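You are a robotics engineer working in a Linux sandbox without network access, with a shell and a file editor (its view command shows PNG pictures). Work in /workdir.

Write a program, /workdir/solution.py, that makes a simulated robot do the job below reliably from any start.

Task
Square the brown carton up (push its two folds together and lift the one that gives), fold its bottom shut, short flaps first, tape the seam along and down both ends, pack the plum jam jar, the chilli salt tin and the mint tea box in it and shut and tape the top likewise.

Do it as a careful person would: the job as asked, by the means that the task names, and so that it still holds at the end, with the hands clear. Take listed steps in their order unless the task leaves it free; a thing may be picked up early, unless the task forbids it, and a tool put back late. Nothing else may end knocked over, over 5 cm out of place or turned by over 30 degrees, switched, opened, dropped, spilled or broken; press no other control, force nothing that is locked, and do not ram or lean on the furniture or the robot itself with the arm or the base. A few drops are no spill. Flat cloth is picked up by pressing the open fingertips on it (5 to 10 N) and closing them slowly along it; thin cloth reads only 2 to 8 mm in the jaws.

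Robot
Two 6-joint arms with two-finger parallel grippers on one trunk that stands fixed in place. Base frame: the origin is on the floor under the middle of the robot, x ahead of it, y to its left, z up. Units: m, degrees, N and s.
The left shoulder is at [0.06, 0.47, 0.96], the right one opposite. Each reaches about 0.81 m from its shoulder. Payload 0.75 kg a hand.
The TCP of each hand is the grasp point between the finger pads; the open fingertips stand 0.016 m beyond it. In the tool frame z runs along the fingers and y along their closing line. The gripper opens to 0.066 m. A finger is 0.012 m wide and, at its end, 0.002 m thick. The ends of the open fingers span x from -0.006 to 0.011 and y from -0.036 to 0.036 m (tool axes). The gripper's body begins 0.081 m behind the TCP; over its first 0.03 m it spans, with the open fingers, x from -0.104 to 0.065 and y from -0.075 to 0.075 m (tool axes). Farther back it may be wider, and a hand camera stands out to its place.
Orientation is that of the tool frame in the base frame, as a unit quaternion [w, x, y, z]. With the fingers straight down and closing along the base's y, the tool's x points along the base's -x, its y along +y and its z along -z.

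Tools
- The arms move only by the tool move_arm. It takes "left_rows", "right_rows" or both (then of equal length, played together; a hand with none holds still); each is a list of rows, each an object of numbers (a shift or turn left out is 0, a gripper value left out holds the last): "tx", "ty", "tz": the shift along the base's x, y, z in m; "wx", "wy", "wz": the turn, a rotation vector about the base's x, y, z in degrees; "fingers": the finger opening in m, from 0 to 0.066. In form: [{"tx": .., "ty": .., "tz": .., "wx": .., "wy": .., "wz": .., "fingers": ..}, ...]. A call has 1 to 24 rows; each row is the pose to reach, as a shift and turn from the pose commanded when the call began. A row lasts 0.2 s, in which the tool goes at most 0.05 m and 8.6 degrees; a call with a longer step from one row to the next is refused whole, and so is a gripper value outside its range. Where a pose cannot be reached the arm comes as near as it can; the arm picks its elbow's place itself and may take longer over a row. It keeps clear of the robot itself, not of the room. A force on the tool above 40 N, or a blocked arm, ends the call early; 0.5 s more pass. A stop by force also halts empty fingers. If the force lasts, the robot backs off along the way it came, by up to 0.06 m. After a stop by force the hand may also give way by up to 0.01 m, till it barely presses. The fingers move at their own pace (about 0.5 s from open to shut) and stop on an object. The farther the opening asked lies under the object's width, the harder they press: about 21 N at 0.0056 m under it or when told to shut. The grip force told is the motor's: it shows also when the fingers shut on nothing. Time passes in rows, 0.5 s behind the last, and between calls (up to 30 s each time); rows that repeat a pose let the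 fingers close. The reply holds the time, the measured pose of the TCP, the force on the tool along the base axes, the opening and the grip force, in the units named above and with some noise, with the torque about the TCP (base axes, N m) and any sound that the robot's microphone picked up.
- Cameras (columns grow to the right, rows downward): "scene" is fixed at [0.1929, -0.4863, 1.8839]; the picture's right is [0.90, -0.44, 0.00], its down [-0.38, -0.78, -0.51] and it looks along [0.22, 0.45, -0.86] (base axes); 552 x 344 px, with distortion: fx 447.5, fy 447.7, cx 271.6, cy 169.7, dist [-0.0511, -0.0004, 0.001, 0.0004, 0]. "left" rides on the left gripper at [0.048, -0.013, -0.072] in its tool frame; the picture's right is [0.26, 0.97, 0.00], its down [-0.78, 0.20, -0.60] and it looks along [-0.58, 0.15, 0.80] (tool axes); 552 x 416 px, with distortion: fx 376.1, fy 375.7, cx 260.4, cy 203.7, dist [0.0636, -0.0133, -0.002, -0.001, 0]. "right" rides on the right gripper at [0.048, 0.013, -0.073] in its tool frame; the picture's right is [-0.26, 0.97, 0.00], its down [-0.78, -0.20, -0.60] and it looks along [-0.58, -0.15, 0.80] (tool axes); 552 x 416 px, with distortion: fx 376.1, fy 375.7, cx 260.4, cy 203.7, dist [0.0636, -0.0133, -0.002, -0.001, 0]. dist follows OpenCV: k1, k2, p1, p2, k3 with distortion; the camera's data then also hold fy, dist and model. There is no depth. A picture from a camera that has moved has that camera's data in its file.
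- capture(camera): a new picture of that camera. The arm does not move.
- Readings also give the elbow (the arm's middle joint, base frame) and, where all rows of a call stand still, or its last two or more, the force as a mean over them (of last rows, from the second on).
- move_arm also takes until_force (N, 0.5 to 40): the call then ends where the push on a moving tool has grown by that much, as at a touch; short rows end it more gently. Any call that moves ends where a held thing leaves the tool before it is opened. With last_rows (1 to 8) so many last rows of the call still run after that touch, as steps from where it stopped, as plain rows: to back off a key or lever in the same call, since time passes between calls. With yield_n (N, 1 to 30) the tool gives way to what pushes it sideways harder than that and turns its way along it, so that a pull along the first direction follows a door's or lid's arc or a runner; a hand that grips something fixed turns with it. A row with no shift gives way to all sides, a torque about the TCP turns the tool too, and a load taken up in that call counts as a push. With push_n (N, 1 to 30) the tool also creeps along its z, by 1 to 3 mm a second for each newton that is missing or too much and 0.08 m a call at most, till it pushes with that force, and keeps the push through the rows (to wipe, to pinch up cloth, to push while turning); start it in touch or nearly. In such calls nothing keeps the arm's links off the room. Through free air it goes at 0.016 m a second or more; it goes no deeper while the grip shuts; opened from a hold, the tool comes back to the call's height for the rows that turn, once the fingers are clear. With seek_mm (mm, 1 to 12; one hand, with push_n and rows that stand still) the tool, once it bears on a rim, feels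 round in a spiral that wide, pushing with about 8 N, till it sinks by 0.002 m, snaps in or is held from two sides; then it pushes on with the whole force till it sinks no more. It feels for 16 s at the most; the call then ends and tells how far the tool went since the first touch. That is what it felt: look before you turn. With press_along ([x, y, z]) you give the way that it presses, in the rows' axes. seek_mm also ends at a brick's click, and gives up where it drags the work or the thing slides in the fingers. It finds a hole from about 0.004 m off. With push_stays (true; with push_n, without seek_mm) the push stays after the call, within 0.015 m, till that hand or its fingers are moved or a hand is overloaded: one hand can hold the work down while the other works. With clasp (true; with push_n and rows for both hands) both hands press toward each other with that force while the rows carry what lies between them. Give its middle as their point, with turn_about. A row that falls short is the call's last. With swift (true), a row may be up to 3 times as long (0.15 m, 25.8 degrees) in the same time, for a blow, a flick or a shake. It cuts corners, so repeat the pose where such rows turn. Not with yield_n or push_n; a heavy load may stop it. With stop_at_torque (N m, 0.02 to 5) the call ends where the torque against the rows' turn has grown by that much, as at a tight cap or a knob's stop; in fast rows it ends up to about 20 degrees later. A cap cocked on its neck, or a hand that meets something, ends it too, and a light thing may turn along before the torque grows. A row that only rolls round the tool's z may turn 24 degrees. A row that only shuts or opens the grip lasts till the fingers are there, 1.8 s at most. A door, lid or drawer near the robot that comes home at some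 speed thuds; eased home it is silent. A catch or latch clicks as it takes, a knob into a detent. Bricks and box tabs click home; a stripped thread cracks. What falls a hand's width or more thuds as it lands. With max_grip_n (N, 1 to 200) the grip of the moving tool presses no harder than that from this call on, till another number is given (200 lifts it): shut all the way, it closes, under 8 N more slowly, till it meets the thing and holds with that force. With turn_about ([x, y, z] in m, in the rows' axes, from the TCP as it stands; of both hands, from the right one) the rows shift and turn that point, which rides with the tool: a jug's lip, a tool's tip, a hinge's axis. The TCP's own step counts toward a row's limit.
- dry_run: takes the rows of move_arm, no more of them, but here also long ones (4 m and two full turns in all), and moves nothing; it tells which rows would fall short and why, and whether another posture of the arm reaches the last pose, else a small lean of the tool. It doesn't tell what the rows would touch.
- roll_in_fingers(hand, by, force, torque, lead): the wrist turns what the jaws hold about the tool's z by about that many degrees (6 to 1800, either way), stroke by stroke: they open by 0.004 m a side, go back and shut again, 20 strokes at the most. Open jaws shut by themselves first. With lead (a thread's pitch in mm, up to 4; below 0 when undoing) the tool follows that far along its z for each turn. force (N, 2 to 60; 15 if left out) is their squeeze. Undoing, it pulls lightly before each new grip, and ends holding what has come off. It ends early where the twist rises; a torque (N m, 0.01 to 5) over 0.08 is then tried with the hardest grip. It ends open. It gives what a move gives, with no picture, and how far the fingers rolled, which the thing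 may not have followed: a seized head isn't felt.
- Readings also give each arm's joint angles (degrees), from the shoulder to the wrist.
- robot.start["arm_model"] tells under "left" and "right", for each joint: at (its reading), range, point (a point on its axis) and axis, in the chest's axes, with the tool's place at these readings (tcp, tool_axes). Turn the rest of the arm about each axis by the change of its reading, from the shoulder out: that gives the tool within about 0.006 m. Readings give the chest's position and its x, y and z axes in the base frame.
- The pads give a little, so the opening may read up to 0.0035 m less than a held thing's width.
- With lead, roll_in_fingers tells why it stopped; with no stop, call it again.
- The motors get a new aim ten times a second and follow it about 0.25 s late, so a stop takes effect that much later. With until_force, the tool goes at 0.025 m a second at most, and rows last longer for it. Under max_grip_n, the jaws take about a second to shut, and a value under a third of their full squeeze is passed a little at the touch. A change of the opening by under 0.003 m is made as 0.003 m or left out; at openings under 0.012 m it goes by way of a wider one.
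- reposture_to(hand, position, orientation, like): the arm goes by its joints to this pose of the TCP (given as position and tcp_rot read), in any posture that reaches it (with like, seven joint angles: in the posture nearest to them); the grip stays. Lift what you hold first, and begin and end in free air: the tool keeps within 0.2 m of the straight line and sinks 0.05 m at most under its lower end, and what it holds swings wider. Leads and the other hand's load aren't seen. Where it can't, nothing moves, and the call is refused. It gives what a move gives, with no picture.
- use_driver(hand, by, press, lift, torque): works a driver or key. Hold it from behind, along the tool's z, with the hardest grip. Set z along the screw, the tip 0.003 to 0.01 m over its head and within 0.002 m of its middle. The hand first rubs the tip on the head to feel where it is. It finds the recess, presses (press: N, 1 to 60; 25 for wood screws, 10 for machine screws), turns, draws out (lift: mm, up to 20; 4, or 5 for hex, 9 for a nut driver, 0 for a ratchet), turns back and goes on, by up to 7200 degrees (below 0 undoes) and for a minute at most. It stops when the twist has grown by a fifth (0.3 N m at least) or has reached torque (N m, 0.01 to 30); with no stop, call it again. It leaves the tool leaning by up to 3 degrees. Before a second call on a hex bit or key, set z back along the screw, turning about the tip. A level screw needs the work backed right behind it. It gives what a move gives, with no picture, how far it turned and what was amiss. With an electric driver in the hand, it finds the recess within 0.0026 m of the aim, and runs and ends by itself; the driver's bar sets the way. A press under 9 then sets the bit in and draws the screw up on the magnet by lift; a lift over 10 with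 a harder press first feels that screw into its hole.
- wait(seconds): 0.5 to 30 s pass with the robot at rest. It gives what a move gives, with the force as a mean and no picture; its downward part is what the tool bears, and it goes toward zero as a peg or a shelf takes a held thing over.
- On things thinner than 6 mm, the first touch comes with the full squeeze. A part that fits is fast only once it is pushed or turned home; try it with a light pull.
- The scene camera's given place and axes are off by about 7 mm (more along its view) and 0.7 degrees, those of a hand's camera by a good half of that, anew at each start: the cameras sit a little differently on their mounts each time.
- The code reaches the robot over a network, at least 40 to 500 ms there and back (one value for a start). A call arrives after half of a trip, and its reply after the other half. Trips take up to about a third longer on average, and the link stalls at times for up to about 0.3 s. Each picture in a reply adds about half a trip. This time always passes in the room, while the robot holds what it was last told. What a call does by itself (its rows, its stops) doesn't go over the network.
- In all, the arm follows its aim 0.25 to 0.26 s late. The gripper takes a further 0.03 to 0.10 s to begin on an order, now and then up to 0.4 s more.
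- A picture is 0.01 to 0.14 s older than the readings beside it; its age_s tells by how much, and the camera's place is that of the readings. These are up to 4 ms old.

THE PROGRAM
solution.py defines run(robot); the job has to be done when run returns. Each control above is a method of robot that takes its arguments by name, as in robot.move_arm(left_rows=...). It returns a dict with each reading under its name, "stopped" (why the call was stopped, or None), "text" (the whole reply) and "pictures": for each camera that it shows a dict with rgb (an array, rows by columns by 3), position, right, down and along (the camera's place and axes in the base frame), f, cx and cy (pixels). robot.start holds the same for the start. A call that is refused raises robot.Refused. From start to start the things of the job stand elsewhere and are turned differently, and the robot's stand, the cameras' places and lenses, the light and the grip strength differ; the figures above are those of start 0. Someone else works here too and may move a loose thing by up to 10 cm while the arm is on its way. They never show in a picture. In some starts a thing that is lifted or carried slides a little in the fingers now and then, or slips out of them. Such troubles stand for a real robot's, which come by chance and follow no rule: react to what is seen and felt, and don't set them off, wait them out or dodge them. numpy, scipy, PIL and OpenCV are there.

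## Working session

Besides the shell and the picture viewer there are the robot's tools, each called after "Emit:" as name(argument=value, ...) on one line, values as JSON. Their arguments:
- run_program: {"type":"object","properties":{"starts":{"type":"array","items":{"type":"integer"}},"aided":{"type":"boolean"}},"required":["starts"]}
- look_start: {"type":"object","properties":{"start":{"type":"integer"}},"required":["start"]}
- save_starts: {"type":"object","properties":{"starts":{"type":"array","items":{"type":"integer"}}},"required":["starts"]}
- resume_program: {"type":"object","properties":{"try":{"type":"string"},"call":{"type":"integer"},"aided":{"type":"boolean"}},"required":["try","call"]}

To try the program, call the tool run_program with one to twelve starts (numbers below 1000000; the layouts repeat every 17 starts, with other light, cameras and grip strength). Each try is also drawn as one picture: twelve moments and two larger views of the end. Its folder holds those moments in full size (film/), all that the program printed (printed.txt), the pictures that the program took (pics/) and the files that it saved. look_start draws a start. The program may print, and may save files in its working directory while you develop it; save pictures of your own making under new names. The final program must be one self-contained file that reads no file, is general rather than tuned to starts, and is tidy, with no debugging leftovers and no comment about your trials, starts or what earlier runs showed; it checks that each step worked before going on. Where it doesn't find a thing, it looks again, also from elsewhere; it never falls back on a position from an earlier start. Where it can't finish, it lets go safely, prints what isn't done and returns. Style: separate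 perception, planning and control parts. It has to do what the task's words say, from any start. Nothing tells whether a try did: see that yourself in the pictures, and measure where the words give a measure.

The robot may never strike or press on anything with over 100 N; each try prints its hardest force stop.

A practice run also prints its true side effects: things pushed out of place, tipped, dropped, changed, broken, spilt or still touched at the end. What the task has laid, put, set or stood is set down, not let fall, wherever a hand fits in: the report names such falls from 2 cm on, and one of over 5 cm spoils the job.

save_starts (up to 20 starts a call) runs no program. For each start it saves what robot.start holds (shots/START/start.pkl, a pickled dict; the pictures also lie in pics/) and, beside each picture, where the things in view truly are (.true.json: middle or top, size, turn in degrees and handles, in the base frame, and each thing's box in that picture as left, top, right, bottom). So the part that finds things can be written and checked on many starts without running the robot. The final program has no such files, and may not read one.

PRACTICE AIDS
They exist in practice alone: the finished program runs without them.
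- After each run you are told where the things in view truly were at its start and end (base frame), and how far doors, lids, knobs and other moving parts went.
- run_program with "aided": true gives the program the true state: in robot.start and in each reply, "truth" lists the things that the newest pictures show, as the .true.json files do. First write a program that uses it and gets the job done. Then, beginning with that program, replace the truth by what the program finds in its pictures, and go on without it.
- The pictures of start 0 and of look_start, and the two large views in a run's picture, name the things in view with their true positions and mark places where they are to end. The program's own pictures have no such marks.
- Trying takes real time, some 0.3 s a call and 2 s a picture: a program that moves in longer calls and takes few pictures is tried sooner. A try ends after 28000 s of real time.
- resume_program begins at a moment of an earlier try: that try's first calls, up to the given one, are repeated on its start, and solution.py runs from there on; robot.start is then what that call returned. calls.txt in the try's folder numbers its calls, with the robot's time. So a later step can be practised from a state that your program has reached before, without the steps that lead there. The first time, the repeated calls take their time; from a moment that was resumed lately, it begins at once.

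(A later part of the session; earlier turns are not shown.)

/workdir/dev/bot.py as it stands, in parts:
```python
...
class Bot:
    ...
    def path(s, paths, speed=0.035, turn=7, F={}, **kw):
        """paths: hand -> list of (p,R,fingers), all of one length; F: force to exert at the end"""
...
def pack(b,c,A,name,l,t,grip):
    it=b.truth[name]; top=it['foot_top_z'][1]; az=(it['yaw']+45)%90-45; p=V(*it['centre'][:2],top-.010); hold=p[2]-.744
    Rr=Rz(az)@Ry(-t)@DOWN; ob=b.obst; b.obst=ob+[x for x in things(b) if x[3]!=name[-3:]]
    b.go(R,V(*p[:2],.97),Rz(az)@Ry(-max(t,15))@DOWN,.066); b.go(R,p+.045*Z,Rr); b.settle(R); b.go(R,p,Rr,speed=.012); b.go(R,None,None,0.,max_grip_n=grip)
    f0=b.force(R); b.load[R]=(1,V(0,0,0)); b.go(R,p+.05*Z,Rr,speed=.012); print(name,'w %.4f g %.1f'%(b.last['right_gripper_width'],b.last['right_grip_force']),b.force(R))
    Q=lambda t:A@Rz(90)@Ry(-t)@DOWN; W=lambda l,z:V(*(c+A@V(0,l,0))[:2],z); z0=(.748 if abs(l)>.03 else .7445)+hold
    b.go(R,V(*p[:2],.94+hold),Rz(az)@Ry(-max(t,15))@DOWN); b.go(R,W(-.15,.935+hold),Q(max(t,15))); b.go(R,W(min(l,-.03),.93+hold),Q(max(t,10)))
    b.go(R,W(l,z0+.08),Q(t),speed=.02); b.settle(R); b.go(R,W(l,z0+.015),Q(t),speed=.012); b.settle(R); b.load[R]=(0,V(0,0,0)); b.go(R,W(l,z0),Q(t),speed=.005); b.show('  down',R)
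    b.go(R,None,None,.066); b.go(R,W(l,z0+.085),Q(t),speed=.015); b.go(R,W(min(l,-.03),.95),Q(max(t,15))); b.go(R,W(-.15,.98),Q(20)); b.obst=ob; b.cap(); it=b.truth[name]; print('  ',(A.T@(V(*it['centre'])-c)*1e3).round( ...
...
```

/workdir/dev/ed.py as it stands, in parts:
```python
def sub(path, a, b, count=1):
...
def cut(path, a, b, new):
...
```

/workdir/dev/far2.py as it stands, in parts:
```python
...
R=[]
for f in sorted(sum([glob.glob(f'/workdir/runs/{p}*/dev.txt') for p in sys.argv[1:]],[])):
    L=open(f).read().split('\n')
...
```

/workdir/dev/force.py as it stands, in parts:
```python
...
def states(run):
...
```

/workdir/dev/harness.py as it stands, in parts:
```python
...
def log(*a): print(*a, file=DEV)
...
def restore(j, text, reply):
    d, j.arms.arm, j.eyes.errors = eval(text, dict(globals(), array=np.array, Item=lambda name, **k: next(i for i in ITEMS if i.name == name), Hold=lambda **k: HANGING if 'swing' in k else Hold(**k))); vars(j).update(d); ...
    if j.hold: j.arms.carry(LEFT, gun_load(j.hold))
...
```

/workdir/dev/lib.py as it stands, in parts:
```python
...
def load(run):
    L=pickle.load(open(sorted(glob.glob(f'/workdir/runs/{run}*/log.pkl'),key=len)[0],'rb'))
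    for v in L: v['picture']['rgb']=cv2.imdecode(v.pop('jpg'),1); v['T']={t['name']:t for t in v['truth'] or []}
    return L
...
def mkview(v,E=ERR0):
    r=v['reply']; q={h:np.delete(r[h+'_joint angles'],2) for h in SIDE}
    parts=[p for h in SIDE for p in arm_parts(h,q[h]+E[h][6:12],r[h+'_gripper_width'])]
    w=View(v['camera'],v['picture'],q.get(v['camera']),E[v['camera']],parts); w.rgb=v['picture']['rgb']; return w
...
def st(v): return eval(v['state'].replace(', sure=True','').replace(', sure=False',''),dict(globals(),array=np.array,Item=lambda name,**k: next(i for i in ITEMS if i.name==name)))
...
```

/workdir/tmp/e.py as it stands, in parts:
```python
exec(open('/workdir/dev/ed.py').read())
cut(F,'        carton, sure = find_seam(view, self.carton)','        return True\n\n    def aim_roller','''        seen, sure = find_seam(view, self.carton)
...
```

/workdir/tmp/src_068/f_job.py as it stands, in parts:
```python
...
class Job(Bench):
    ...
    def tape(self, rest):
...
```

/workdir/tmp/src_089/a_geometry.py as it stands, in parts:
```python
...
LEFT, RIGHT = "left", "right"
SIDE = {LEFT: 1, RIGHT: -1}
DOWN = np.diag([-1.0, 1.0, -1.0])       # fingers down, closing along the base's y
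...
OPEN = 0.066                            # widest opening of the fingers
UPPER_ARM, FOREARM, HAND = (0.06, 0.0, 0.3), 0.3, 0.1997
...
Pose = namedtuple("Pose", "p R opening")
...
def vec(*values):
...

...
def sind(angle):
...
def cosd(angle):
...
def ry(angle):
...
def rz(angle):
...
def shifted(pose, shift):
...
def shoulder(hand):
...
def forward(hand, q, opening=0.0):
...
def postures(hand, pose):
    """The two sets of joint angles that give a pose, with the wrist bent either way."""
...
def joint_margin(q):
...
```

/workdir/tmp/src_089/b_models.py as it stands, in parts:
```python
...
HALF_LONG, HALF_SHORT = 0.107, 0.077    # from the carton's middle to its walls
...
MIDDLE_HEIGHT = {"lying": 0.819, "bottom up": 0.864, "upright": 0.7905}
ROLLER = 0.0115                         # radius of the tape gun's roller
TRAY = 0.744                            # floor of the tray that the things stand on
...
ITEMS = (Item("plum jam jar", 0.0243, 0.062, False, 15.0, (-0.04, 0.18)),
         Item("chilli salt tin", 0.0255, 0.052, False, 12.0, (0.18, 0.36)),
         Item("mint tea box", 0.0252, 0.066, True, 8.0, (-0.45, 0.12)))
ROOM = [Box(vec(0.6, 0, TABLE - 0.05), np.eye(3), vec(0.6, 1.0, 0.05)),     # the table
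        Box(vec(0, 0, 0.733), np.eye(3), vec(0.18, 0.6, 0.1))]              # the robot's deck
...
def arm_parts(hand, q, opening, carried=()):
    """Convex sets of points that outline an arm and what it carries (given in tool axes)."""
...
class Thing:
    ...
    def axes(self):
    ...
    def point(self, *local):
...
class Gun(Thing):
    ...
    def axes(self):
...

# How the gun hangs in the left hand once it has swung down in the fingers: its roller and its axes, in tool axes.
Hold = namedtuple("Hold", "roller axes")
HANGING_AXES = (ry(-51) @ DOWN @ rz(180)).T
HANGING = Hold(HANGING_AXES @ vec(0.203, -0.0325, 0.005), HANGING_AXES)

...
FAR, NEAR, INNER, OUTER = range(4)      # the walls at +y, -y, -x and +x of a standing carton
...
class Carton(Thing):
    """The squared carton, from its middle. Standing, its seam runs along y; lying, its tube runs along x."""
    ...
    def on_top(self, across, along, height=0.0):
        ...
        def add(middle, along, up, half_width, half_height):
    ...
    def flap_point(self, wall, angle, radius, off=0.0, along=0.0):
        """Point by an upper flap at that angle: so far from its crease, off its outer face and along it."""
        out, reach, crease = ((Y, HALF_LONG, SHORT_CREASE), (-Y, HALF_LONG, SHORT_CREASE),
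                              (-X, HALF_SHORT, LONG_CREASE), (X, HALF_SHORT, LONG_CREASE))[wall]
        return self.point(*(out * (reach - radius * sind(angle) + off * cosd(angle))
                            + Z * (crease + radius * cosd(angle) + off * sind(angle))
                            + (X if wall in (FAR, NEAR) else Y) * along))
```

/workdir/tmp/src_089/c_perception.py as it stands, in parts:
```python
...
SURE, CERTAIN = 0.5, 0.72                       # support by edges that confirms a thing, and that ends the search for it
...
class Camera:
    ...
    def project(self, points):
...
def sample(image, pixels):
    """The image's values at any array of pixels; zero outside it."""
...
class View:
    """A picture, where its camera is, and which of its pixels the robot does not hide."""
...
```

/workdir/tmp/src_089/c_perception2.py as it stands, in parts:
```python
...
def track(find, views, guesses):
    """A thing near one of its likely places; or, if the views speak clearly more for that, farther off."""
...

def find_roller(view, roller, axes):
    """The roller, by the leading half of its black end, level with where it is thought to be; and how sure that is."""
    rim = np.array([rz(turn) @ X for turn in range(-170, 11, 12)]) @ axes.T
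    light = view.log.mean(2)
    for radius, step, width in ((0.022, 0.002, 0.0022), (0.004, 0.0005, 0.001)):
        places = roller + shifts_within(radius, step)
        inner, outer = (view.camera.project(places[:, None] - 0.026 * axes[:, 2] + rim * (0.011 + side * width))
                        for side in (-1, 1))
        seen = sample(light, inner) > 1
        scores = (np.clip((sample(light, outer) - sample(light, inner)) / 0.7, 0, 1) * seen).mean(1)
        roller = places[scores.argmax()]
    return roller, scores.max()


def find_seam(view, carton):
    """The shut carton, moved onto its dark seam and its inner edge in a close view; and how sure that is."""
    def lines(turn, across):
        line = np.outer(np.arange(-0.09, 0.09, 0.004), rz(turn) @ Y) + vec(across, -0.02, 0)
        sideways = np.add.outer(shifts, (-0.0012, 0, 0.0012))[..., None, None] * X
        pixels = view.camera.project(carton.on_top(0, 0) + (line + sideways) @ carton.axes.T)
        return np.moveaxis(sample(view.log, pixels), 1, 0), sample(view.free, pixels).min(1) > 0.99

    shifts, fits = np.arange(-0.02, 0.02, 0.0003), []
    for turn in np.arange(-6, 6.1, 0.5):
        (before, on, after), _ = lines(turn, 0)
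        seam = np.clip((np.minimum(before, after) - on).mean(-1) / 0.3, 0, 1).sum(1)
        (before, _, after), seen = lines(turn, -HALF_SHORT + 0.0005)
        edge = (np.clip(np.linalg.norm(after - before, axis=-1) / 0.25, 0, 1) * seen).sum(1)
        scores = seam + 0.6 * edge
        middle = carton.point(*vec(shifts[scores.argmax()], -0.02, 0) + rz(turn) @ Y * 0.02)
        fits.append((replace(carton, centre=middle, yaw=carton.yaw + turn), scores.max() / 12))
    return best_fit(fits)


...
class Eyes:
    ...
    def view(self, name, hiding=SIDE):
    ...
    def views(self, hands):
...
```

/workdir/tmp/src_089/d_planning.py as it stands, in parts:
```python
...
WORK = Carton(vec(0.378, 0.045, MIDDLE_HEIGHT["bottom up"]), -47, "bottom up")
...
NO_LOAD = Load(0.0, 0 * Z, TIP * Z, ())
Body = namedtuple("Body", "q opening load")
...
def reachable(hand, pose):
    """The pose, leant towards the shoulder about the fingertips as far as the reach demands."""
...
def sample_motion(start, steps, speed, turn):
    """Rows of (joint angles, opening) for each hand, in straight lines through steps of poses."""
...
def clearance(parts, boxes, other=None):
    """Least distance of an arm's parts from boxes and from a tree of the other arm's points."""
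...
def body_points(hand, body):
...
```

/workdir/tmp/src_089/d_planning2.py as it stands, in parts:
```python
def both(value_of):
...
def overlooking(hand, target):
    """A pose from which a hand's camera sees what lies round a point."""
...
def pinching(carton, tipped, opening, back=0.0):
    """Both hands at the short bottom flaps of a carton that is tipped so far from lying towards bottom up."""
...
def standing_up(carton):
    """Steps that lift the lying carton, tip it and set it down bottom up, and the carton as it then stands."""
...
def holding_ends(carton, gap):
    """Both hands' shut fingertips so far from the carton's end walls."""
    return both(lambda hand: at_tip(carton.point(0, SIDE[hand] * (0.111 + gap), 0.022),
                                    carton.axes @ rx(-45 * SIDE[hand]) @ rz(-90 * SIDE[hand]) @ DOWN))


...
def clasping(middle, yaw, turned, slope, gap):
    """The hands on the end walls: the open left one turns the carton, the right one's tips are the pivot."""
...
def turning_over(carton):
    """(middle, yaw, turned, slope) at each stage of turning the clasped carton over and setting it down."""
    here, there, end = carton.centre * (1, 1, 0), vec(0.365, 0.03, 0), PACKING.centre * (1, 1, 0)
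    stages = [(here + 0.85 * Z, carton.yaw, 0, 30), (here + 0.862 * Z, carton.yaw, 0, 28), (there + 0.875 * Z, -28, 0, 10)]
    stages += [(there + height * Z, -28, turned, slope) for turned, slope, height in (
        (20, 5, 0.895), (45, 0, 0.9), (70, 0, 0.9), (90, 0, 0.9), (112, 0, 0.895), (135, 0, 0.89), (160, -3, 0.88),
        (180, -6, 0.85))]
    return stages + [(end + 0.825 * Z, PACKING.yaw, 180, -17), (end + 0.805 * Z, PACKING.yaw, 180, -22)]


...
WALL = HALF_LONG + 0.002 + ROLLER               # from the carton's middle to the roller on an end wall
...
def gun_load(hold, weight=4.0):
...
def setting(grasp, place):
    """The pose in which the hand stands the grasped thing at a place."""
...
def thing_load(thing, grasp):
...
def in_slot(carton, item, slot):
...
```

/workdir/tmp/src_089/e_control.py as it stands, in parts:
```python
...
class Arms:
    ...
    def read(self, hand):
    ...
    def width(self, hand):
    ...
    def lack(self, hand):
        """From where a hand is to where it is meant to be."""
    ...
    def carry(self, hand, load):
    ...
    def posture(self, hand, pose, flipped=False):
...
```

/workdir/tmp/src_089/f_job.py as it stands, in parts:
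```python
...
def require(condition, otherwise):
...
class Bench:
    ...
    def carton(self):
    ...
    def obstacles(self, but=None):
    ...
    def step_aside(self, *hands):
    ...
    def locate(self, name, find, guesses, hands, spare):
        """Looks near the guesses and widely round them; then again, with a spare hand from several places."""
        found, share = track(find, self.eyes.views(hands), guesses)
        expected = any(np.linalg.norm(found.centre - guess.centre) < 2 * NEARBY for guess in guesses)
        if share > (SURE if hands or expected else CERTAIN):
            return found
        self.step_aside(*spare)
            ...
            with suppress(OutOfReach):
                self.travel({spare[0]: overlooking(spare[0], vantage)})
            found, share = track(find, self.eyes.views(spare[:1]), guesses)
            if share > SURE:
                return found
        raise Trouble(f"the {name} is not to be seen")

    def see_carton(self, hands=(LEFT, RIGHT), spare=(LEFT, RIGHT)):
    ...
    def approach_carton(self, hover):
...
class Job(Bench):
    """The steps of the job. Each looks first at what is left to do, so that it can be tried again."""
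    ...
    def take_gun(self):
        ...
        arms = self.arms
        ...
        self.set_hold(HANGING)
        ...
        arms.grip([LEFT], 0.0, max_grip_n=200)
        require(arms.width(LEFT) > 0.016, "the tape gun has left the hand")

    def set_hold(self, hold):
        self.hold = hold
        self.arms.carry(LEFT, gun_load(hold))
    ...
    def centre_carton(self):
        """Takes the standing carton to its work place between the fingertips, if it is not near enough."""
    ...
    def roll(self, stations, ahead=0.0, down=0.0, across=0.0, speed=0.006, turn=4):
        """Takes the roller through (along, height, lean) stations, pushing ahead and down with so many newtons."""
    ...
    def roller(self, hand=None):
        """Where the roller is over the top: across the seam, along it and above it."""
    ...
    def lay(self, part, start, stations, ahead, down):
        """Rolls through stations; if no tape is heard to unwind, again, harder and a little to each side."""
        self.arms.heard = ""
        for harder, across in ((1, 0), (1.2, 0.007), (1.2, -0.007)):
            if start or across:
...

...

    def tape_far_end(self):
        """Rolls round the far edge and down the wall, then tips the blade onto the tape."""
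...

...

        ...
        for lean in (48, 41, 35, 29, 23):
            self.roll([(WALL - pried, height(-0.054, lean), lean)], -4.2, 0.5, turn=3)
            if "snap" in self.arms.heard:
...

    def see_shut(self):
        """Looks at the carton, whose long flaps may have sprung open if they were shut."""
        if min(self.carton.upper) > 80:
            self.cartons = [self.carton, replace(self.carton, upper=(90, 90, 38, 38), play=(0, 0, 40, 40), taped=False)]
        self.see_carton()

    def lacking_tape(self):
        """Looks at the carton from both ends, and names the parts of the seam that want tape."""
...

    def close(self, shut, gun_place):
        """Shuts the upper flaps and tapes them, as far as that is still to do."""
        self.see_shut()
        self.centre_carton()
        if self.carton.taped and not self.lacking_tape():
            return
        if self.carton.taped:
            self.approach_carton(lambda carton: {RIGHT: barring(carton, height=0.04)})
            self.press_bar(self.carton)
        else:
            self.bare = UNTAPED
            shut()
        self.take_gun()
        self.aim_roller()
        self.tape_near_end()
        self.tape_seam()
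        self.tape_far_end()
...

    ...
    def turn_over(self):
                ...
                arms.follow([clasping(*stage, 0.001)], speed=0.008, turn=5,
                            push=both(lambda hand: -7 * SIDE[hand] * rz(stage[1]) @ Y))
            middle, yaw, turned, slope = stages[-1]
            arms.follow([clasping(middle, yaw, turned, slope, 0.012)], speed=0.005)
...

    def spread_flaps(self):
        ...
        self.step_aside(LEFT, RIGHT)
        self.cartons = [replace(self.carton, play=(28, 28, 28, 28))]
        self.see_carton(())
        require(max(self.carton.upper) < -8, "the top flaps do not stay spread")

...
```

```bash
cd /workdir && cat > tmp/e1.py <<'E'
exec(open('/workdir/dev/ed.py').read())
sub(B,'''# How the gun hangs in the left hand once it has swung down in the fingers: its roller and its axes, in tool axes.
Hold = namedtuple("Hold", "roller axes")''','''# How the gun hangs in the left hand once it has swung down in the fingers: its roller and its axes, in tool axes,
# and the fingers' opening.
Hold = namedtuple("Hold", "roller axes width")''')
sub(B,'0.005), HANGING_AXES)','0.005), HANGING_AXES, 0.0217)')
sub(F,'''        require(arms.width(LEFT) > 0.016, "the tape gun has left the hand")

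    def set_hold''','''        require(arms.width(LEFT) > 0.016, "the tape gun has left the hand")
        self.set_hold(HANGING._replace(width=arms.width(LEFT)))

    def set_hold''')
cut(F,'    def tape_far_end(self):','        self.arms.heard = ""\n        for lean in (48','''    def pried(self):
        """How far a load on the roller has moved it by turning the gun in the fingers, which that opens."""
        return float(np.clip(0.004 + 11 * (self.arms.width(LEFT) - self.hold.width), 0.004, 0.028))

    def tape_far_end(self):
        """Rolls round the far edge and down the wall, then tips the blade onto the tape."""
        self.roll([(0.102, ROLLER, 35)], 0, 10)
        behind = float(np.clip(0.092 + self.pried() * cosd(35) - self.roller()[1], 0, 0.014))
        if behind:
            self.roll([(0.103 + behind, ROLLER, 35)], 0, 10)
        self.roll([(0.112 + behind / 2, ROLLER, 42)], 0, 5)
        self.roll([(0.122, 0.006, 50), (0.126, -0.007, 58)], 0, 1.3)
        self.roll([(WALL, -0.008, 60)], -8.5, 0)
        pried, wall = self.pried(), float(np.clip(self.roller()[1], WALL - 0.016, WALL))

        def height(wanted, lean):
            return wanted + pried * sind(lean)

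        self.lay("far end", None, [(WALL, height(-0.011, 60), 60), (WALL, height(-0.056, 60), 60)], -8.5, 0)
''')
sub(F,'self.roll([(WALL - pried, height(-0.054, lean), lean)]','self.roll([(wall, height(-0.053, lean), lean)]')
cut(F,'    def see_shut(self):','    def lacking_tape(self):','''    def see_shut(self):
        """Looks at the taped carton, whose long flaps may have sprung open."""
        if self.carton.taped:
            self.cartons = [self.carton, sprung_open(self.carton)]
        self.see_carton()

''')
sub(F,'''        self.see_shut()
        self.centre_carton()
        if self.carton.taped and not self.lacking_tape():
            return
        if self.carton.taped:
''','''        if self.carton.taped:
            if not self.lacking_tape():
                return
        else:
            if min(self.carton.upper) > 80:
                self.cartons = [sprung_open(self.carton)]
            self.see_carton()
        self.centre_carton()
        if self.carton.taped:
''')
sub(B,'''                            + (X if wall in (FAR, NEAR) else Y) * along))
''','''                            + (X if wall in (FAR, NEAR) else Y) * along))


def sprung_open(carton):
    """The carton as it is when nothing holds its folded long flaps down."""
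    return replace(carton, upper=(90, 90, 38, 38), play=(0, 0, 40, 40), taped=False)
''')
sub(D,'''    """Both hands' shut fingertips so far from the carton's end walls."""''','''    """Both hands' fingertips so far from the carton's end walls, to either side of the tape."""''')
sub(D,'rz(-90 * SIDE[hand]) @ DOWN))','rz(-90 * SIDE[hand]) @ DOWN, OPEN))')
E
python tmp/e1.py && cat dev/ed.py dev/m1.py | head -80; sed -n '/^def find_seam/,/^def find_bare/p' src/c_perception2.py | head -3; grep -n "TROUBLE" -B4 runs/089_start184/dev.txt runs/089_start176/dev.txt runs/089_start260/dev.txt | cut -c1-220; grep -n "TROUBLE aim" -B16 runs/089_start261/dev.txt | cut -c1-170
```

```text
def sub(path, a, b, count=1):
    s=open(path).read(); assert a in s, (path, a[:60]); open(path,'w').write(s.replace(a,b,count))
def cut(path, a, b, new):
    s=open(path).read(); i=s.index(a); j=s.index(b,i); open(path,'w').write(s[:i]+new+s[j:])
A,B,C1,C,D1,D,E_,F=['/workdir/src/'+n+'.py' for n in 'a_geometry b_models c_perception c_perception2 d_planning d_planning2 e_control f_job'.split()]
H='/workdir/dev/harness.py'
exec(open('/workdir/dev/lib.py').read()); exec(open('/workdir/dev/mock2.py').read())
import inspect, traceback
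def stack(): return [f.function for f in inspect.stack(0)]
class Mock3(Mock):
    def __init__(s,n): super().__init__(n); s.held={h:0 for h in SIDE}; s.worst={}; s.job=None; s.calls=0
    def move_arm(s,**k):
        st=stack(); name=next((f for f in st[1:] if hasattr(Job,f) and f not in('travel','roll','approach','approach_carton','step_aside','__init__')),'?')+('/t' if 'travel' in st else '')
        if 'max_grip_n' in k:
            if 'take_gun' in st: s.held[LEFT]=.021
            elif 'pick' in st: s.held[RIGHT]=.05
        n=len(k.get('left_rows') or k.get('right_rows')); assert n<=24
        o=dict(s.cmd)
        for i in range(n):
            for h in SIDE:
                if not k.get(h+'_rows'): continue
                r=k[h+'_rows'][i]
                c=Pose(o[h].p+vec(r['tx'],r['ty'],r['tz']),from_rotvec([r['wx'],r['wy'],r['wz']])@o[h].R,0); assert 0<=r['fingers']<=.066
                assert np.linalg.norm(c.p-s.cmd[h].p)<.05 and np.linalg.norm(to_rotvec(c.R@s.cmd[h].R.T))<8.6
                s.cmd[h]=c; q=nearest_posture(h,c,s.q[h])
                if r['fingers']>s.held[h]: s.held[h]=0
                s.w[h]=max(r['fingers'],s.held[h])
                if np.abs(q-s.q[h]).max()>20: print('  jump',name,h,s.q[h].round(),q.round())
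                s.q[h]=q
            s.check(name)
        s.calls+=1
        r=s.rep(.2*n+.6); r['text']='heard: rip rip snap'; return r
    def check(s,name):
        j=s.job; P={h:np.concatenate(arm_parts(h,s.q[h]-sag(h,s.q[h]),s.w[h],j.arms.arm[h].load.parts)) for h in SIDE}
        d={'hands':cKDTree(P[LEFT]).query(P[RIGHT],distance_upper_bound=.05)[0].min()}
        for h in SIDE:
            d['deck'+h[0]]=box_distance(P[h],ROOM[1]).min(); d['back'+h[0]]=box_distance(P[h],leaflet_zone()).min(); d['joint'+h[0]]=joint_margin(s.q[h])/400
            if j.gun is not None:
                if not j.hold and 'gun' not in name: d['gun'+h[0]]=clearance([P[h]],j.gun.boxes())
                if j.things and name[:4] not in ('pack','pick','set_'): d['things'+h[0]]=clearance([P[h]],[b for t in j.things.values() for b in t.boxes()])
                if 'gun' in name or name[:4] in ('pack','pick','set_') or 'check' in name: d['carton'+h[0]]=clearance([P[h]],j.carton.boxes())
        for k,v in d.items():
            if v<s.worst.get((name,k),.012): s.worst[name,k]=v
class MJob(Job):
    def survey(s):
        T=truths(s.n); s.travel(both(lambda h:PARKED)); s.cartons=[true_flat(T)]; s.gun=true_gun(T); ti=true_items(T); s.things={i:ti[i.name] for i in ITEMS}
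    def locate(s,name,find,guesses,hands,spare): return guesses[0]
find_roller=lambda v,r,a:(r,1); find_seam=lambda v,c:(c,1); find_bare=lambda v,c:{}
_fs=find_standing; find_standing=lambda views,thing,radius:(thing,1)
Eyes.view=lambda s,name,hiding=0:None
Arms.pose=Arms.goal
if os.path.exists('/workdir/dev/m1_extra.py'): exec(open('/workdir/dev/m1_extra.py').read())
for n in map(int,sys.argv[1:]):
    r=Mock3(n); j=MJob(r); j.n=n; r.job=j; t=time.time(); times=[]
    try:
        for name,step in j.steps(): step(); times.append(round(r.r['t']))
    except Exception as e:
        print(n,'FAIL',name,repr(e),[f'{f.name}:{f.lineno}' for f in traceback.extract_tb(e.__traceback__)][1:])
    print(n,'t',times,'calls',r.calls,'cpu %.0f'%(time.time()-t),{f'{a}:{b}':round(v*1000) for (a,b),v in r.worst.items()})
def find_seam(view, carton):
    """The shut carton, moved onto its dark seam and its inner edge in a close view; and how sure that is."""
    def lines(turn, across):
runs/089_start184/dev.txt-321-   319 pick settle n1 R lack[-0 -0 -0] F[3 3 -2] w66   
runs/089_start184/dev.txt-322-   320 pick move n3 R lack[1 0 0] F[1 -0 1] w66   
runs/089_start184/dev.txt-323-   321 pick grip n1 R lack[2 2 2] F[-1 0 2] w49   
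runs/089_start184/dev.txt-324-   322 pick shift n6 R lack[1 3 2] F[0 1 -3] w49   
runs/089_start184/dev.txt:325:TROUBLE pack no free way for the right arm
--
runs/089_start176/dev.txt-100-  = carton pics 39.. shares [0.73] cpu 0.9 found [488 197 819] -1.7 lyi -2 [-0 0 -1 -0] true [493 192 819] -2.1 lyi -2 [0 2 0 0] 
runs/089_start176/dev.txt-101-   120 approach travel n21 L lack[0 1 1] F[-2 2 2] w50 R lack[1 -1 -6] F[-0 -2 -0] w50  | [493 192 819] -2.0 lyi -2 [0 2 0 0] 
runs/089_start176/dev.txt-102-   121 approach travel n6 L lack[0 1 1] F[-2 0 2] w50 R lack[-1 1 -2] F[-1 -8 3] w50   
runs/089_start176/dev.txt-103-  = carton pics 42.. shares [0.69, 0.66, 0.66] cpu 3.6 found [488 198 819] -1.9 lyi -2 [0 1 -1 0] true [493 192 819] -2.1 lyi -2 [0 2 0 0] 
runs/089_start176/dev.txt:104:TROUBLE stand_up a joint of the right arm would meet its limit
--
runs/089_start260/dev.txt-261-   286 spread_flaps follow n5 L lack[1 1 1] F[-2 3 -1] w0 R lack[1 -1 1] F[4 4 0] w0  | [403 12 790] -39.9 upr -2 [-25 -22 -20 -22] 
runs/089_start260/dev.txt-262-   287 spread_flaps shift n2 L lack[0 1 1] F[-0 -1 -3] w0 R lack[1 -1 2] F[0 0 -1] w0   
runs/089_start260/dev.txt-263-   288 spread_flaps step_aside n20 L lack[-1 -2 -2] F[2 -1 1] w0 R lack[-0 -1 -0] F[3 -0 2] w0   
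runs/089_start260/dev.txt-264-  = carton pics 89.. shares [0.77] cpu 0.4 found [400 11 790] -39.5 upr -2 [-24 11 6 -25] true None 
runs/089_start260/dev.txt:265:TROUBLE spread_flaps the top flaps do not stay spread
418-   432 aim_roller travel n21 L lack[0 -0 3] w21.6 roller [-94 -4 91] TRUE [-79 -8 84] lean -8 tilt 94 t6 -0.08 push[0 0 0]  
419-   433 aim_roller travel n5 L lack[-0 -1 2] w21.6 roller [-59 -74 48] TRUE [-36 -75 42] lean 1 tilt 96 t6 -0.01 push[0 0 0]  
420-   434 aim_roller roll n3 L lack[-1 1 4] w21.6 roller [-57 -68 21] TRUE [-34 -68 14] lean -0 tilt 96 t6 -0.08 push[0 0 0]  
421-   435 aim_roller roll n3 L lack[2 2 -6] w21.6 roller [-55 -70 17] TRUE [-33 -70 11] lean 1 tilt 96 t6 -0.15 push[0 0 -6]  
422-   436 aim_roller roll n2 L lack[2 1 -1] w21.6 roller [-58 -66 12] TRUE [-36 -67 11] lean 1 tilt 96 t6 -0.11 push[0 0 -6]  
423-> 436 t=699 close_top/close/aim_roller/see_roller pic 136
424-  = find_roller [6 -13 0] 0.35
425-  = find_seam 1.2 -1.5 1.43
426-   438 aim_roller roll n2 L lack[0 2 0] w21.6 roller [-65 -59 11] TRUE [-45 -59 12] lean 0 tilt 96 t6 -0.17 push[0 0 -6]  
427-> 438 t=700 close_top/close/aim_roller/see_roller pic 137
428-  = find_roller [3 -14 0] 0.51
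429-  = find_seam 0.8 -2.0 1.28
430-   440 aim_roller roll n3 L lack[2 1 -1] w21.6 roller [-50 -56 12] TRUE [-30 -57 11] lean 1 tilt 96 t6 -0.18 push[0 0 -6]  
431-> 440 t=702 close_top/close/aim_roller/see_roller pic 138
432-  = find_roller [-10 17 0] 0.17
433-  = find_seam 0.4 -1.0 1.49
434:TROUBLE aim_roller the roller is not to be seen by the seam
```

```bash
cd /workdir && cat >> dev/lib.py <<'E'
def job_at(run, call):
    calls, where, text, reply = [x for x in pickle.load(open(glob.glob(f'/workdir/runs/{run}/states.pkl')[0], 'rb')) if x[0] == call][-1]
    class R_: start = reply; Refused = KeyError
    j = Job(R_); d, j.arms.arm, j.eyes.errors = eval(text, dict(globals(), array=np.array, Item=lambda name, **k: next(i for i in ITEMS if i.name == name), Hold=lambda **k: Hold(**{'width': .0217, **k}))); vars(j).update(d)
    if j.hold: j.arms.carry(LEFT, gun_load(j.hold))
    return j
E
sed -i 's/def st(v): return eval(v\[.state.\]\(.*\)array=np.array,/def st(v): return eval(v["state"]\1array=np.array,Hold=(lambda H_:lambda **k:H_(**{"width":.0217,**k}))(Hold),/' dev/lib.py
sed -i "s/Hold=lambda \*\*k: HANGING if 'swing' in k else Hold(\*\*k)/Hold=lambda **k: Hold(**{'width': .0217, **k})/" dev/harness.py
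sed -n '/^def pinching(/,/^def moved_to/p' src/d_planning2.py; OMP_NUM_THREADS=1 python - <<'E'
exec(open('/workdir/dev/lib.py').read())
j=job_at('089_start184',322); item=ITEMS[1]; a=j.arms
th=j.carried.thing; a.carry(RIGHT,thing_load(th,j.carried.pose))
slot=in_slot(j.carton,item,j.slots[item]); tgt=shifted(setting(j.carried,slot),.17*Z); q=a.posture(RIGHT,tgt)
print(j.carton,j.slots,th, a.arm[RIGHT].goal, q, joint_margin(q))
body=Body(a.arm[RIGHT].goal,0.,a.arm[RIGHT].load); other=cKDTree(body_points(LEFT,Body(a.arm[LEFT].goal,0.,NO_LOAD)))
for qq in (body.q,q):
    print([round(1000*clearance([body_points(RIGHT,body._replace(q=qq))],[b])) for b in ROOM+j.obstacles()], clearance([body_points(RIGHT,body._replace(q=qq))],ROOM,other))
j=job_at('089_start176',121); c=replace(j.carton,centre=vec(.488,.198,.819),yaw=-1.9)
for back in (.04,0):
    for h,p in pinching(c,0,.05,back).items(): print(h,postures(h,reachable(h,p))[0],j.arms.arm[h].goal)
print(open('/workdir/src/a_geometry.py').read().count('LIMIT'))
E
grep -n "LIMIT\|def joint_margin" -A1 src/a_geometry.py | head -12
```

```text
def pinching(carton, tipped, opening, back=0.0):
    """Both hands at the short bottom flaps of a carton that is tipped so far from lying towards bottom up."""
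    def pose(hand):
        R = carton.axes @ ry(tipped - (53 if hand == LEFT else 62)) @ DOWN
        return Pose(carton.point(*ry(tipped) @ vec(-0.1095, HALF_LONG * SIDE[hand], 0)) - back * R[:, 2], R, opening)

    return both(pose)


def pinching_from_above(carton, opening):
    return {hand: pose._replace(R=carton.axes @ ry(-10 * SIDE[hand]) @ DOWN)
            for hand, pose in pinching(carton, 90, opening).items()}


def moved_to(carton, place, share, height):
Carton(centre=array([0.383, 0.031, 0.79 ]), yaw=np.float64(-41.11556433142394), attitude='upright', shear=np.float64(-2.7098572714365843), upper=(np.float64(-31.425653870710615), np.float64(-24.16826943712996), np.float64(-18.560384747590376), np.float64(-26.817534045203644)), lower=(90, 90, 90, 90), play=array([8, 8, 8, 8]), taped=False) {Item(name='plum jam jar', half=0.0243, height=0.062, square=False, grip=15.0, tint=(-0.04, 0.18)): Slot(along=-0.062, floor=0.748, tilt=-3), Item(name='chilli salt tin', half=0.0255, height=0.052, square=False, grip=12.0, tint=(0.18, 0.36)): Slot(along=0.002, floor=0.7445, tilt=12), Item(name='mint tea box', half=0.0252, height=0.066, square=True, grip=8.0, tint=(-0.45, 0.12)): Slot(along=0.066, floor=0.748, tilt=25)} Standing(centre=array([ 0.481, -0.257,  0.796]), yaw=15, item=Item(name='chilli salt tin', half=0.0255, height=0.052, square=False, grip=12.0, tint=(0.18, 0.36)), warmth=np.float32(0.41167712)) [27.686 22.799 97.708 -3.532 47.831 14.79 ] [57.65  45.632 39.66  -1.83  82.848  8.805] 24.368122310518345
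[84, 110, 136, 274, 150, 276, 147, 276, 113, 276, 87, 251, 185, 251, 184, 30, 614, 626, 603] 0.08367695741430518
[174, 102, 250, 111, 112, 91, 89, 108, 104, 73, 76, 167, 167, 170, 170, 295, 364, 370, 373] -0.000583880615602347
left [  49.859    8.907  152.201 -117.68    42.05   158.959] [  50.23     9.447  151.74  -117.17    42.238  158.947]
right [ 79.74   65.395  43.838 -65.344  73.987 103.624] [ 79.796  64.766  45.023 -65.513  73.668 104.109]
left [  43.82    17.299  147.43  -127.859   42.517  164.907] [  50.23     9.447  151.74  -117.17    42.238  158.947]
right [ 76.328  69.873  38.415 -65.758  71.436 101.323] [ 79.796  64.766  45.023 -65.513  73.668 104.109]
0
174:def joint_margin(q):
175-    return min((q - JOINT_LOW).min(), (JOINT_HIGH - q).min())
```

```bash
cd /workdir && grep -n "JOINT_LOW\|JOINT_HIGH" src/a_geometry.py | head -2; sed -n '/^def opened/,/^def pinning/p' src/d_planning2.py; grep -h "stand_up pic" -A1 runs/08[489]*/dev.txt | grep -o "true \[[0-9]* -\?[0-9]* 819\] -\?[0-9.]*" | sort -k3 -n | awk '{printf "%s %s %s; ", $2,$3,$5}'; OMP_NUM_THREADS=1 python - <<'E'
exec(open('/workdir/dev/lib.py').read())
print()
for y in (.06,.1,.15,.19,.21,.23):
  for x in (.476,.49,.5):
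    c=Carton(vec(x,y,.819),-2); o=[]
    for h,p in pinching(c,0,.05).items():
        q=postures(h,reachable(h,p))[0]; o.append((round(joint_margin(q),1),round(1000*clearance(arm_parts(h,q,.05),ROOM))))
    print(x,y,o,end=' | ')
  print()
E
```

```text
28:JOINT_LOW = np.array([-170, -102, 4, -170, -102, -169.0])       # short of the stops by the readings' errors
29:JOINT_HIGH = np.array([170, 70, 176, 170, 124, 169.0])
def opened(flat, angle):
    """The carton that the flat one becomes when its near fold is lifted by that angle."""
    return Carton(flat.point(0, 0.075 - HALF_SHORT * cosd(angle), 0.002 + HALF_SHORT * sind(angle)), flat.yaw,
                  "lying", 90 - angle)


def drag_stroke(flat, place):
    """Poses of the flat carton in a stroke that takes it to its place, or as near as the hands can turn it."""
    turn = wrap(place.yaw - flat.yaw)
    end = place.centre - np.interp(abs(turn), [46, 60], [0, 0.07]) * X
    return [Flat(flat.centre + (end - flat.centre) * share, flat.yaw + np.clip(turn, -46, 46) * share)
            for share in np.linspace(0, 1, 7)]


def dragging(stroke):
    """Both hands' fingertips on the flat carton along a stroke."""
    middle = (stroke[0].yaw + stroke[-1].yaw) / 2
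    return [both(lambda hand: at_tip(flat.point(*rz(-middle) @ Y * 0.1 * SIDE[hand]) + 0.011 * Z,
                                     rx(-8 * SIDE[hand]) @ DOWN)) for flat in stroke]


def squaring_place(flat, gun, things):
    """Where the flat carton has room to be squared, and whether the gun would be in its way."""
    least = max(thing.centre[1] for thing in things) + 0.31
    gun_points = np.concatenate(GUN_PARTS) @ gun.axes.T + gun.centre
    most = min(0.07, gun_points[:, 1].min() - 0.26)
    place = Flat(vec(SQUARING_X, max(least, min(most, flat.centre[1])), TABLE), 0)
    first = drag_stroke(flat, place)
    boxes = [box for pose in (*first[1:], *drag_stroke(first[-1], place), opened(place, 135)) for box in pose.boxes()]
    return place, clearance([gun_points], boxes) < 0.012


def pinning(flat, short, height):
[478 94 -3.5; [482 95 -0.3; [484 95 -1.6; [476 112 -2.4; [474 114 0.8; [474 116 -0.8; [478 132 0.0; [476 137 0.5; [472 138 1.1; [477 139 1.6; [478 139 -0.5; [480 140 -1.9; [478 141 -0.3; [480 145 -0.8; [480 152 0.0; [476 155 -0.8; [483 163 1.6; [488 163 1.3; [472 166 -2.7; [485 168 0.5; [484 170 0.3; [485 172 -1.6; [478 174 -1.1; [478 176 -0.8; [482 176 -2.4; [486 176 -2.7; [488 176 -0.3; [484 178 -2.9; [488 180 -1.1; [493 192 -2.0; [493 192 -2.1; 
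0.476 0.06 [(np.float64(25.7), 65), (np.float64(26.4), 43)] | 0.49 0.06 [(np.float64(26.8), 65), (np.float64(25.8), 50)] | 0.5 0.06 [(np.float64(27.6), 65), (np.float64(25.4), 54)] | 
0.476 0.1 [(np.float64(19.1), 65), (np.float64(21.1), 43)] | 0.49 0.1 [(np.float64(20.1), 65), (np.float64(20.5), 50)] | 0.5 0.1 [(np.float64(20.9), 65), (np.float64(20.1), 54)] | 
0.476 0.15 [(np.float64(10.8), 65), (np.float64(12.9), 43)] | 0.49 0.15 [(np.float64(11.8), 65), (np.float64(12.3), 50)] | 0.5 0.15 [(np.float64(12.5), 65), (np.float64(11.7), 54)] | 
0.476 0.19 [(np.float64(4.4), 65), (np.float64(3.6), 43)] | 0.49 0.19 [(np.float64(5.4), 65), (np.float64(2.6), 50)] | 0.5 0.19 [(np.float64(6.1), 65), (np.float64(1.7), 52)] | 
0.476 0.21 [(np.float64(1.4), 65), (np.float64(-3.3), 43)] | 0.49 0.21 [(np.float64(2.4), 65), (np.float64(-4.0), 50)] | 0.5 0.21 [(np.float64(3.1), 65), (np.float64(-3.4), 50)] | 
0.476 0.23 [(np.float64(-1.4), 65), (np.float64(-4.0), 43)] | 0.49 0.23 [(np.float64(-0.4), 65), (np.float64(-3.8), 49)] | 0.5 0.23 [(np.float64(0.3), 65), (np.float64(-3.3), 49)] | 
```

```bash
cd /workdir && OMP_NUM_THREADS=1 python - <<'E'
exec(open('/workdir/dev/lib.py').read())
def mk(pl,pr):
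    def pinching(carton, tipped, opening, back=0.0):
        def pose(hand):
            R = carton.axes @ ry(tipped - (pl if hand == LEFT else pr)) @ DOWN
            return Pose(carton.point(*ry(tipped) @ vec(-0.1095, HALF_LONG * SIDE[hand], 0)) - back * R[:, 2], R, opening)
        return both(pose)
    return pinching
for pl,pr in ((53,62),(53,58),(50,55),(48,52)):
  pinching=mk(pl,pr); out=[]
  for y in (.09,.17,.2,.215):
    c=Carton(vec(.485,y,.819),-2); steps,stood=standing_up(c); steps=[pinching(c,0,.05)]+steps+[pinching(stood,90,0.)]
    try:
        rows=sample_motion({h:postures(h,reachable(h,p))[0] for h,p in pinching(c,0,.05,.04).items()},steps,.025,7)
        out.append((y,[(round(float(min(joint_margin(r[h][0]) for r in rows)),1),round(1000*min(clearance(arm_parts(h,*r[h]),ROOM) for r in rows)),round(1000*max(np.linalg.norm(s[h].p-HAND*s[h].R[:,2]-shoulder(h)) for s in steps))) for h in SIDE]))
    except Trouble as e: out.append((y,str(e)[:22]))
  print(pl,pr,out)
# turning over, higher
for up in (0,.015,.025):
    c=WORK; st_=turning_over(c); st_=[(m+up*Z*(3<=i<=9),*r) for i,(m,*r) in enumerate(st_)]
    h0=clasping(*st_[0],.016); q={LEFT:postures(LEFT,reachable(LEFT,h0[LEFT]))[0],RIGHT:postures(RIGHT,reachable(RIGHT,h0[RIGHT]))[1]}
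    rows=sample_motion(q,[clasping(*s,.001) for s in st_],.008,5)
    print(up,[(round(float(min(joint_margin(r[h][0]) for r in rows)),1),round(1000*min(clearance(arm_parts(h,*r[h]),ROOM) for r in rows)),round(1000*max(np.linalg.norm(clasping(*s,0)[h].p-HAND*clasping(*s,0)[h].R[:,2]-shoulder(h)) for s in st_)),np.abs(np.diff([r[h][0] for r in rows],axis=0)).max().round(1)) for h in SIDE])
E
```

```text
53 62 [(0.09, [(5.7, 65, 578), (13.6, 47, 565)]), (0.17, [(5.7, 65, 578), (8.3, 47, 565)]), (0.2, 'a joint of the right a'), (0.215, 'a joint of the right a')]
53 58 [(0.09, [(5.7, 65, 578), (10.1, 59, 571)]), (0.17, [(5.7, 65, 578), (9.4, 59, 571)]), (0.2, [(3.5, 65, 578), (0.4, 59, 591)]), (0.215, 'a joint of the right a')]
50 55 [(0.09, [(3.2, 64, 581), (7.5, 59, 575)]), (0.17, [(3.2, 64, 581), (7.5, 59, 575)]), (0.2, [(3.2, 64, 581), (0.9, 59, 592)]), (0.215, 'a joint of the right a')]
48 52 [(0.09, [(1.5, 64, 583), (4.9, 60, 579)]), (0.17, [(1.5, 64, 583), (4.9, 60, 579)]), (0.2, [(1.5, 64, 583), (1.2, 60, 593)]), (0.215, 'a joint of the right a')]
0 [(3.8, 37, 581, np.float64(9.2)), (45.0, 22, 393, np.float64(4.4))]
0.015 [(3.8, 37, 581, np.float64(9.2)), (45.0, 22, 393, np.float64(5.5))]
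0.025 [(3.8, 37, 581, np.float64(9.2)), (44.5, 22, 393, np.float64(5.7))]
```

```bash
cd /workdir && cat > tmp/e2.py <<'E'
exec(open('/workdir/dev/ed.py').read())
sub(D,'(53 if hand == LEFT else 62)','(53 if hand == LEFT else 58)')
cut(D,'        (20, 5, 0.895), (45','    return stages + [(end','''        (20, 5, 0.915), (45, 0, 0.92), (70, 0, 0.92), (90, 0, 0.92), (112, 0, 0.915), (135, 0, 0.905), (160, -3, 0.885),
        (180, -6, 0.85))]
''')
sub(F,'''                            push=both(lambda hand: -7 * SIDE[hand] * rz(stage[1]) @ Y))
''','''                            push=both(lambda hand: -8 * SIDE[hand] * rz(stage[1]) @ Y))
                require(stage[2] == 180 or arms.lack(LEFT)[2] > -0.014, "the carton does not turn with the fingers")
''')
sub(F,'''            found, share = track(find, self.eyes.views(spare[:1]), guesses)
            if share > SURE:
                return found
''','''            found, share = track(find, self.eyes.views(spare[:1]), guesses)
            if share > SURE:
                self.step_aside(spare[0])
                return found
''')
sub(F,'''        self.cartons = [replace(self.carton, play=(28, 28, 28, 28))]
        self.see_carton(())
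''','''        spread = replace(self.carton, play=(28, 28, 28, 28))
        self.cartons = [spread]
        self.see_carton(())
        if max(self.carton.upper) > -8:
            self.cartons = [spread]
            self.approach_carton(lambda carton: {RIGHT: overlooking(RIGHT, carton.centre)})
            self.step_aside(RIGHT)
''')
cut(C,'def find_seam(view, carton):','        middle = carton.point(*vec(shifts','''def find_seam(view, carton):
    """The shut carton, moved onto its seam, its inner edge and any tape in a close view; and how sure that is."""
    def lines(turn, across):
        line = np.outer(np.arange(-0.09, 0.09, 0.004), rz(turn) @ Y) + vec(across, -0.02, 0)
        sideways = np.add.outer(shifts, (-0.0012, 0, 0.0012))[..., None, None] * X
        pixels = view.camera.project(carton.on_top(0, 0) + (line + sideways) @ carton.axes.T)
        return np.moveaxis(sample(view.log, pixels), 1, 0), sample(view.free, pixels).min(1) > 0.99

    def tape_edge(turn, side):
        (before, on, after), _ = lines(turn, side * HALF_TAPE)
        warmer = side * (before - after) @ vec(1, 0, -1)
        return (np.clip(warmer / 0.25, 0, 1) * (np.minimum(before, after).max(-1) > on.max(-1) - 0.3)
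                * (np.minimum(before, after) @ vec(1, 0, -1) > 0.2)).sum(1)

    shifts, fits = np.arange(-0.02, 0.02, 0.0003), []
    for turn in np.arange(-6, 6.1, 0.5):
        (before, on, after), _ = lines(turn, 0)
        scores = np.clip((np.minimum(before, after) - on).mean(-1) / 0.3, 0, 1).sum(1)
        (before, _, after), seen = lines(turn, -HALF_SHORT + 0.0005)
        scores += 0.6 * (np.clip(np.linalg.norm(after - before, axis=-1) / 0.25, 0, 1) * seen).sum(1)
        if carton.taped:
            scores += 0.6 * (tape_edge(turn, -1) + tape_edge(turn, 1))
''')
sub(B,'ROLLER = 0.0115 ','HALF_TAPE = 0.024\nROLLER = 0.0115 ')
sub(C,'((0.022, 0.002, 0.0022), (0.004','((0.03, 0.002, 0.0022), (0.004')
E
cp src/c_perception2.py tmp/c2_old.py; python tmp/e2.py; cat > dev/seam.py <<'E'
exec(open('/workdir/dev/lib.py').read())
import re
old=open('/workdir/tmp/c2_old.py').read(); G=dict(globals()); exec(old[old.index('def find_roller'):old.index('def find_bare')],G)
cache='/workdir/tmp/seam.pkl'
if not os.path.exists(cache):
    S=[]
    for d in sorted(sum([glob.glob(f'/workdir/runs/{p}*') for p in ('084','088','089')],[])):
        if not os.path.exists(d+'/log.pkl'): continue
        S+=[(d.split('/')[-1],i,v) for i,v in enumerate(pickle.load(open(d+'/log.pkl','rb'))) if v['where'].endswith('see_roller')]
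    pickle.dump(S,open(cache,'wb'))
S=pickle.load(open(cache,'rb')); print(len(S)); N=[]
for run,i,v in S:
    v['picture']['rgb']=cv2.imdecode(v['jpg'],1); d,arms,E=st(v); r=v['reply']; q={h:np.delete(r[h+'_joint angles'],2) for h in SIDE}
    w=View(RIGHT,v['picture'],q[RIGHT],E[RIGHT],[p+arms[RIGHT].base for p in arm_parts(RIGHT,q[RIGHT]+arms[RIGHT].offsets,r['right_gripper_width'])])
    c=d['cartons'][0]; hold=d['hold']; hand=shifted(forward(LEFT,q[LEFT]+arms[LEFT].offsets),arms[LEFT].base)
    a,b,_=(hand.p+hand.R@hold.roller-c.on_top(0,0))@c.axes
    if run=='089_start267' and i>=149: c=replace(c,taped=True)
    f=lambda o:(round(1000*(o[0].centre-c.centre)@c.axes[:,0],1),round(o[0].yaw-c.yaw,1),round(float(o[1]),2))
    o,n=f(G['find_seam'](w,c)),f(find_seam(w,c))
    ro,rn=[fr(w,c.on_top(a,b,ROLLER),hand.R@hold.axes) for fr in (G['find_roller'],find_roller)]
    N.append((c.taped,*o,*n,ro[1],rn[1]))
    if abs(o[0]-n[0])>1.5 or n[2]<.7 or abs(n[0])>8 or np.linalg.norm(ro[0]-rn[0])>.002 or rn[1]<.65: print(run,i,v['where'].split('/')[-2],c.taped,*map(float,o),'->',*map(float,n),'roller',round(ro[1],2),round(rn[1],2),np.round(1000*(rn[0]-c.on_top(a,b,ROLLER))@c.axes)[:2])
N=np.array(N,float); T=N[N[:,0]>0]; print('taped',len(T),np.percentile(T[:,3],[0,10,50]),np.percentile(T[:,6],[0,10,50]),np.median(T[:,4]-T[:,1]))
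E
OMP_NUM_THREADS=1 timeout 570 python dev/seam.py
```

```text
132
084_start175 89 tape_seam True 15.2 1.5 0.1 -> 0.8 0.5 2.53 roller 0.91 0.91 [-2.  3.]
084_start178 69 tape_seam True 12.7 3.5 0.13 -> 0.8 1.5 0.51 roller 0.92 0.92 [-1.  1.]
084_start182 149 tape_seam True 11.1 5.5 0.17 -> 1.6 0.0 2.49 roller 0.9 0.9 [-1.  6.]
084_start186 133 tape_seam True 13.9 -3.5 0.34 -> 13.9 -3.5 0.44 roller 0.73 0.73 [8. 2.]
088_start171 71 tape_seam True 3.4 1.0 0.17 -> 3.7 -1.0 0.37 roller 0.75 0.75 [6. 1.]
088_start171 95 tape_seam True 13.7 -4.5 0.11 -> 0.1 0.0 2.07 roller 0.76 0.76 [7. 2.]
088_start179 131 aim_roller False -0.5 -2.5 1.49 -> -0.5 -2.5 1.49 roller 0.38 0.38 [ 3. -1.]
089_start184 101 tape_seam True 20.7 -4.0 0.26 -> 15.7 -6.0 0.35 roller 0.72 0.72 [ 6. -1.]
089_start261 136 aim_roller False 1.2 -1.5 1.43 -> 1.2 -1.5 1.43 roller 0.35 0.35 [13. -7.]
089_start261 137 aim_roller False 0.8 -2.0 1.28 -> 0.8 -2.0 1.28 roller 0.51 0.51 [11. -9.]
089_start261 138 aim_roller False 0.4 -1.0 1.49 -> 0.4 -1.0 1.49 roller 0.17 0.44 [-6. 29.]
089_start262 75 aim_roller False 2.0 1.5 1.17 -> 2.0 1.5 1.17 roller 0.64 0.64 [ 19. -11.]
089_start262 77 tape_seam True 16.0 3.5 0.21 -> -4.1 2.5 0.36 roller 0.68 0.68 [-1. -1.]
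089_start267 149 aim_roller True 21.5 -4.5 0.87 -> 20.9 -3.0 1.35 roller 0.93 0.93 [-1.  5.]
089_start267 150 tape_seam True 19.0 -1.0 0.32 -> 20.6 -2.0 1.4 roller 0.93 0.93 [12.  6.]
089_start267 169 aim_roller True 17.2 6.0 0.96 -> 21.2 -4.5 1.15 roller 0.84 0.84 [-12.   8.]
089_start267 170 tape_seam True 18.2 5.0 0.35 -> 19.0 2.5 0.94 roller 0.94 0.94 [11.  7.]
089_start267 195 aim_roller True 21.7 -6.0 0.89 -> 21.5 -4.5 1.31 roller 0.94 0.94 [-3.  4.]
taped 69 [0.1   0.308 1.71 ] [0.35  0.936 2.17 ] 0.0
```

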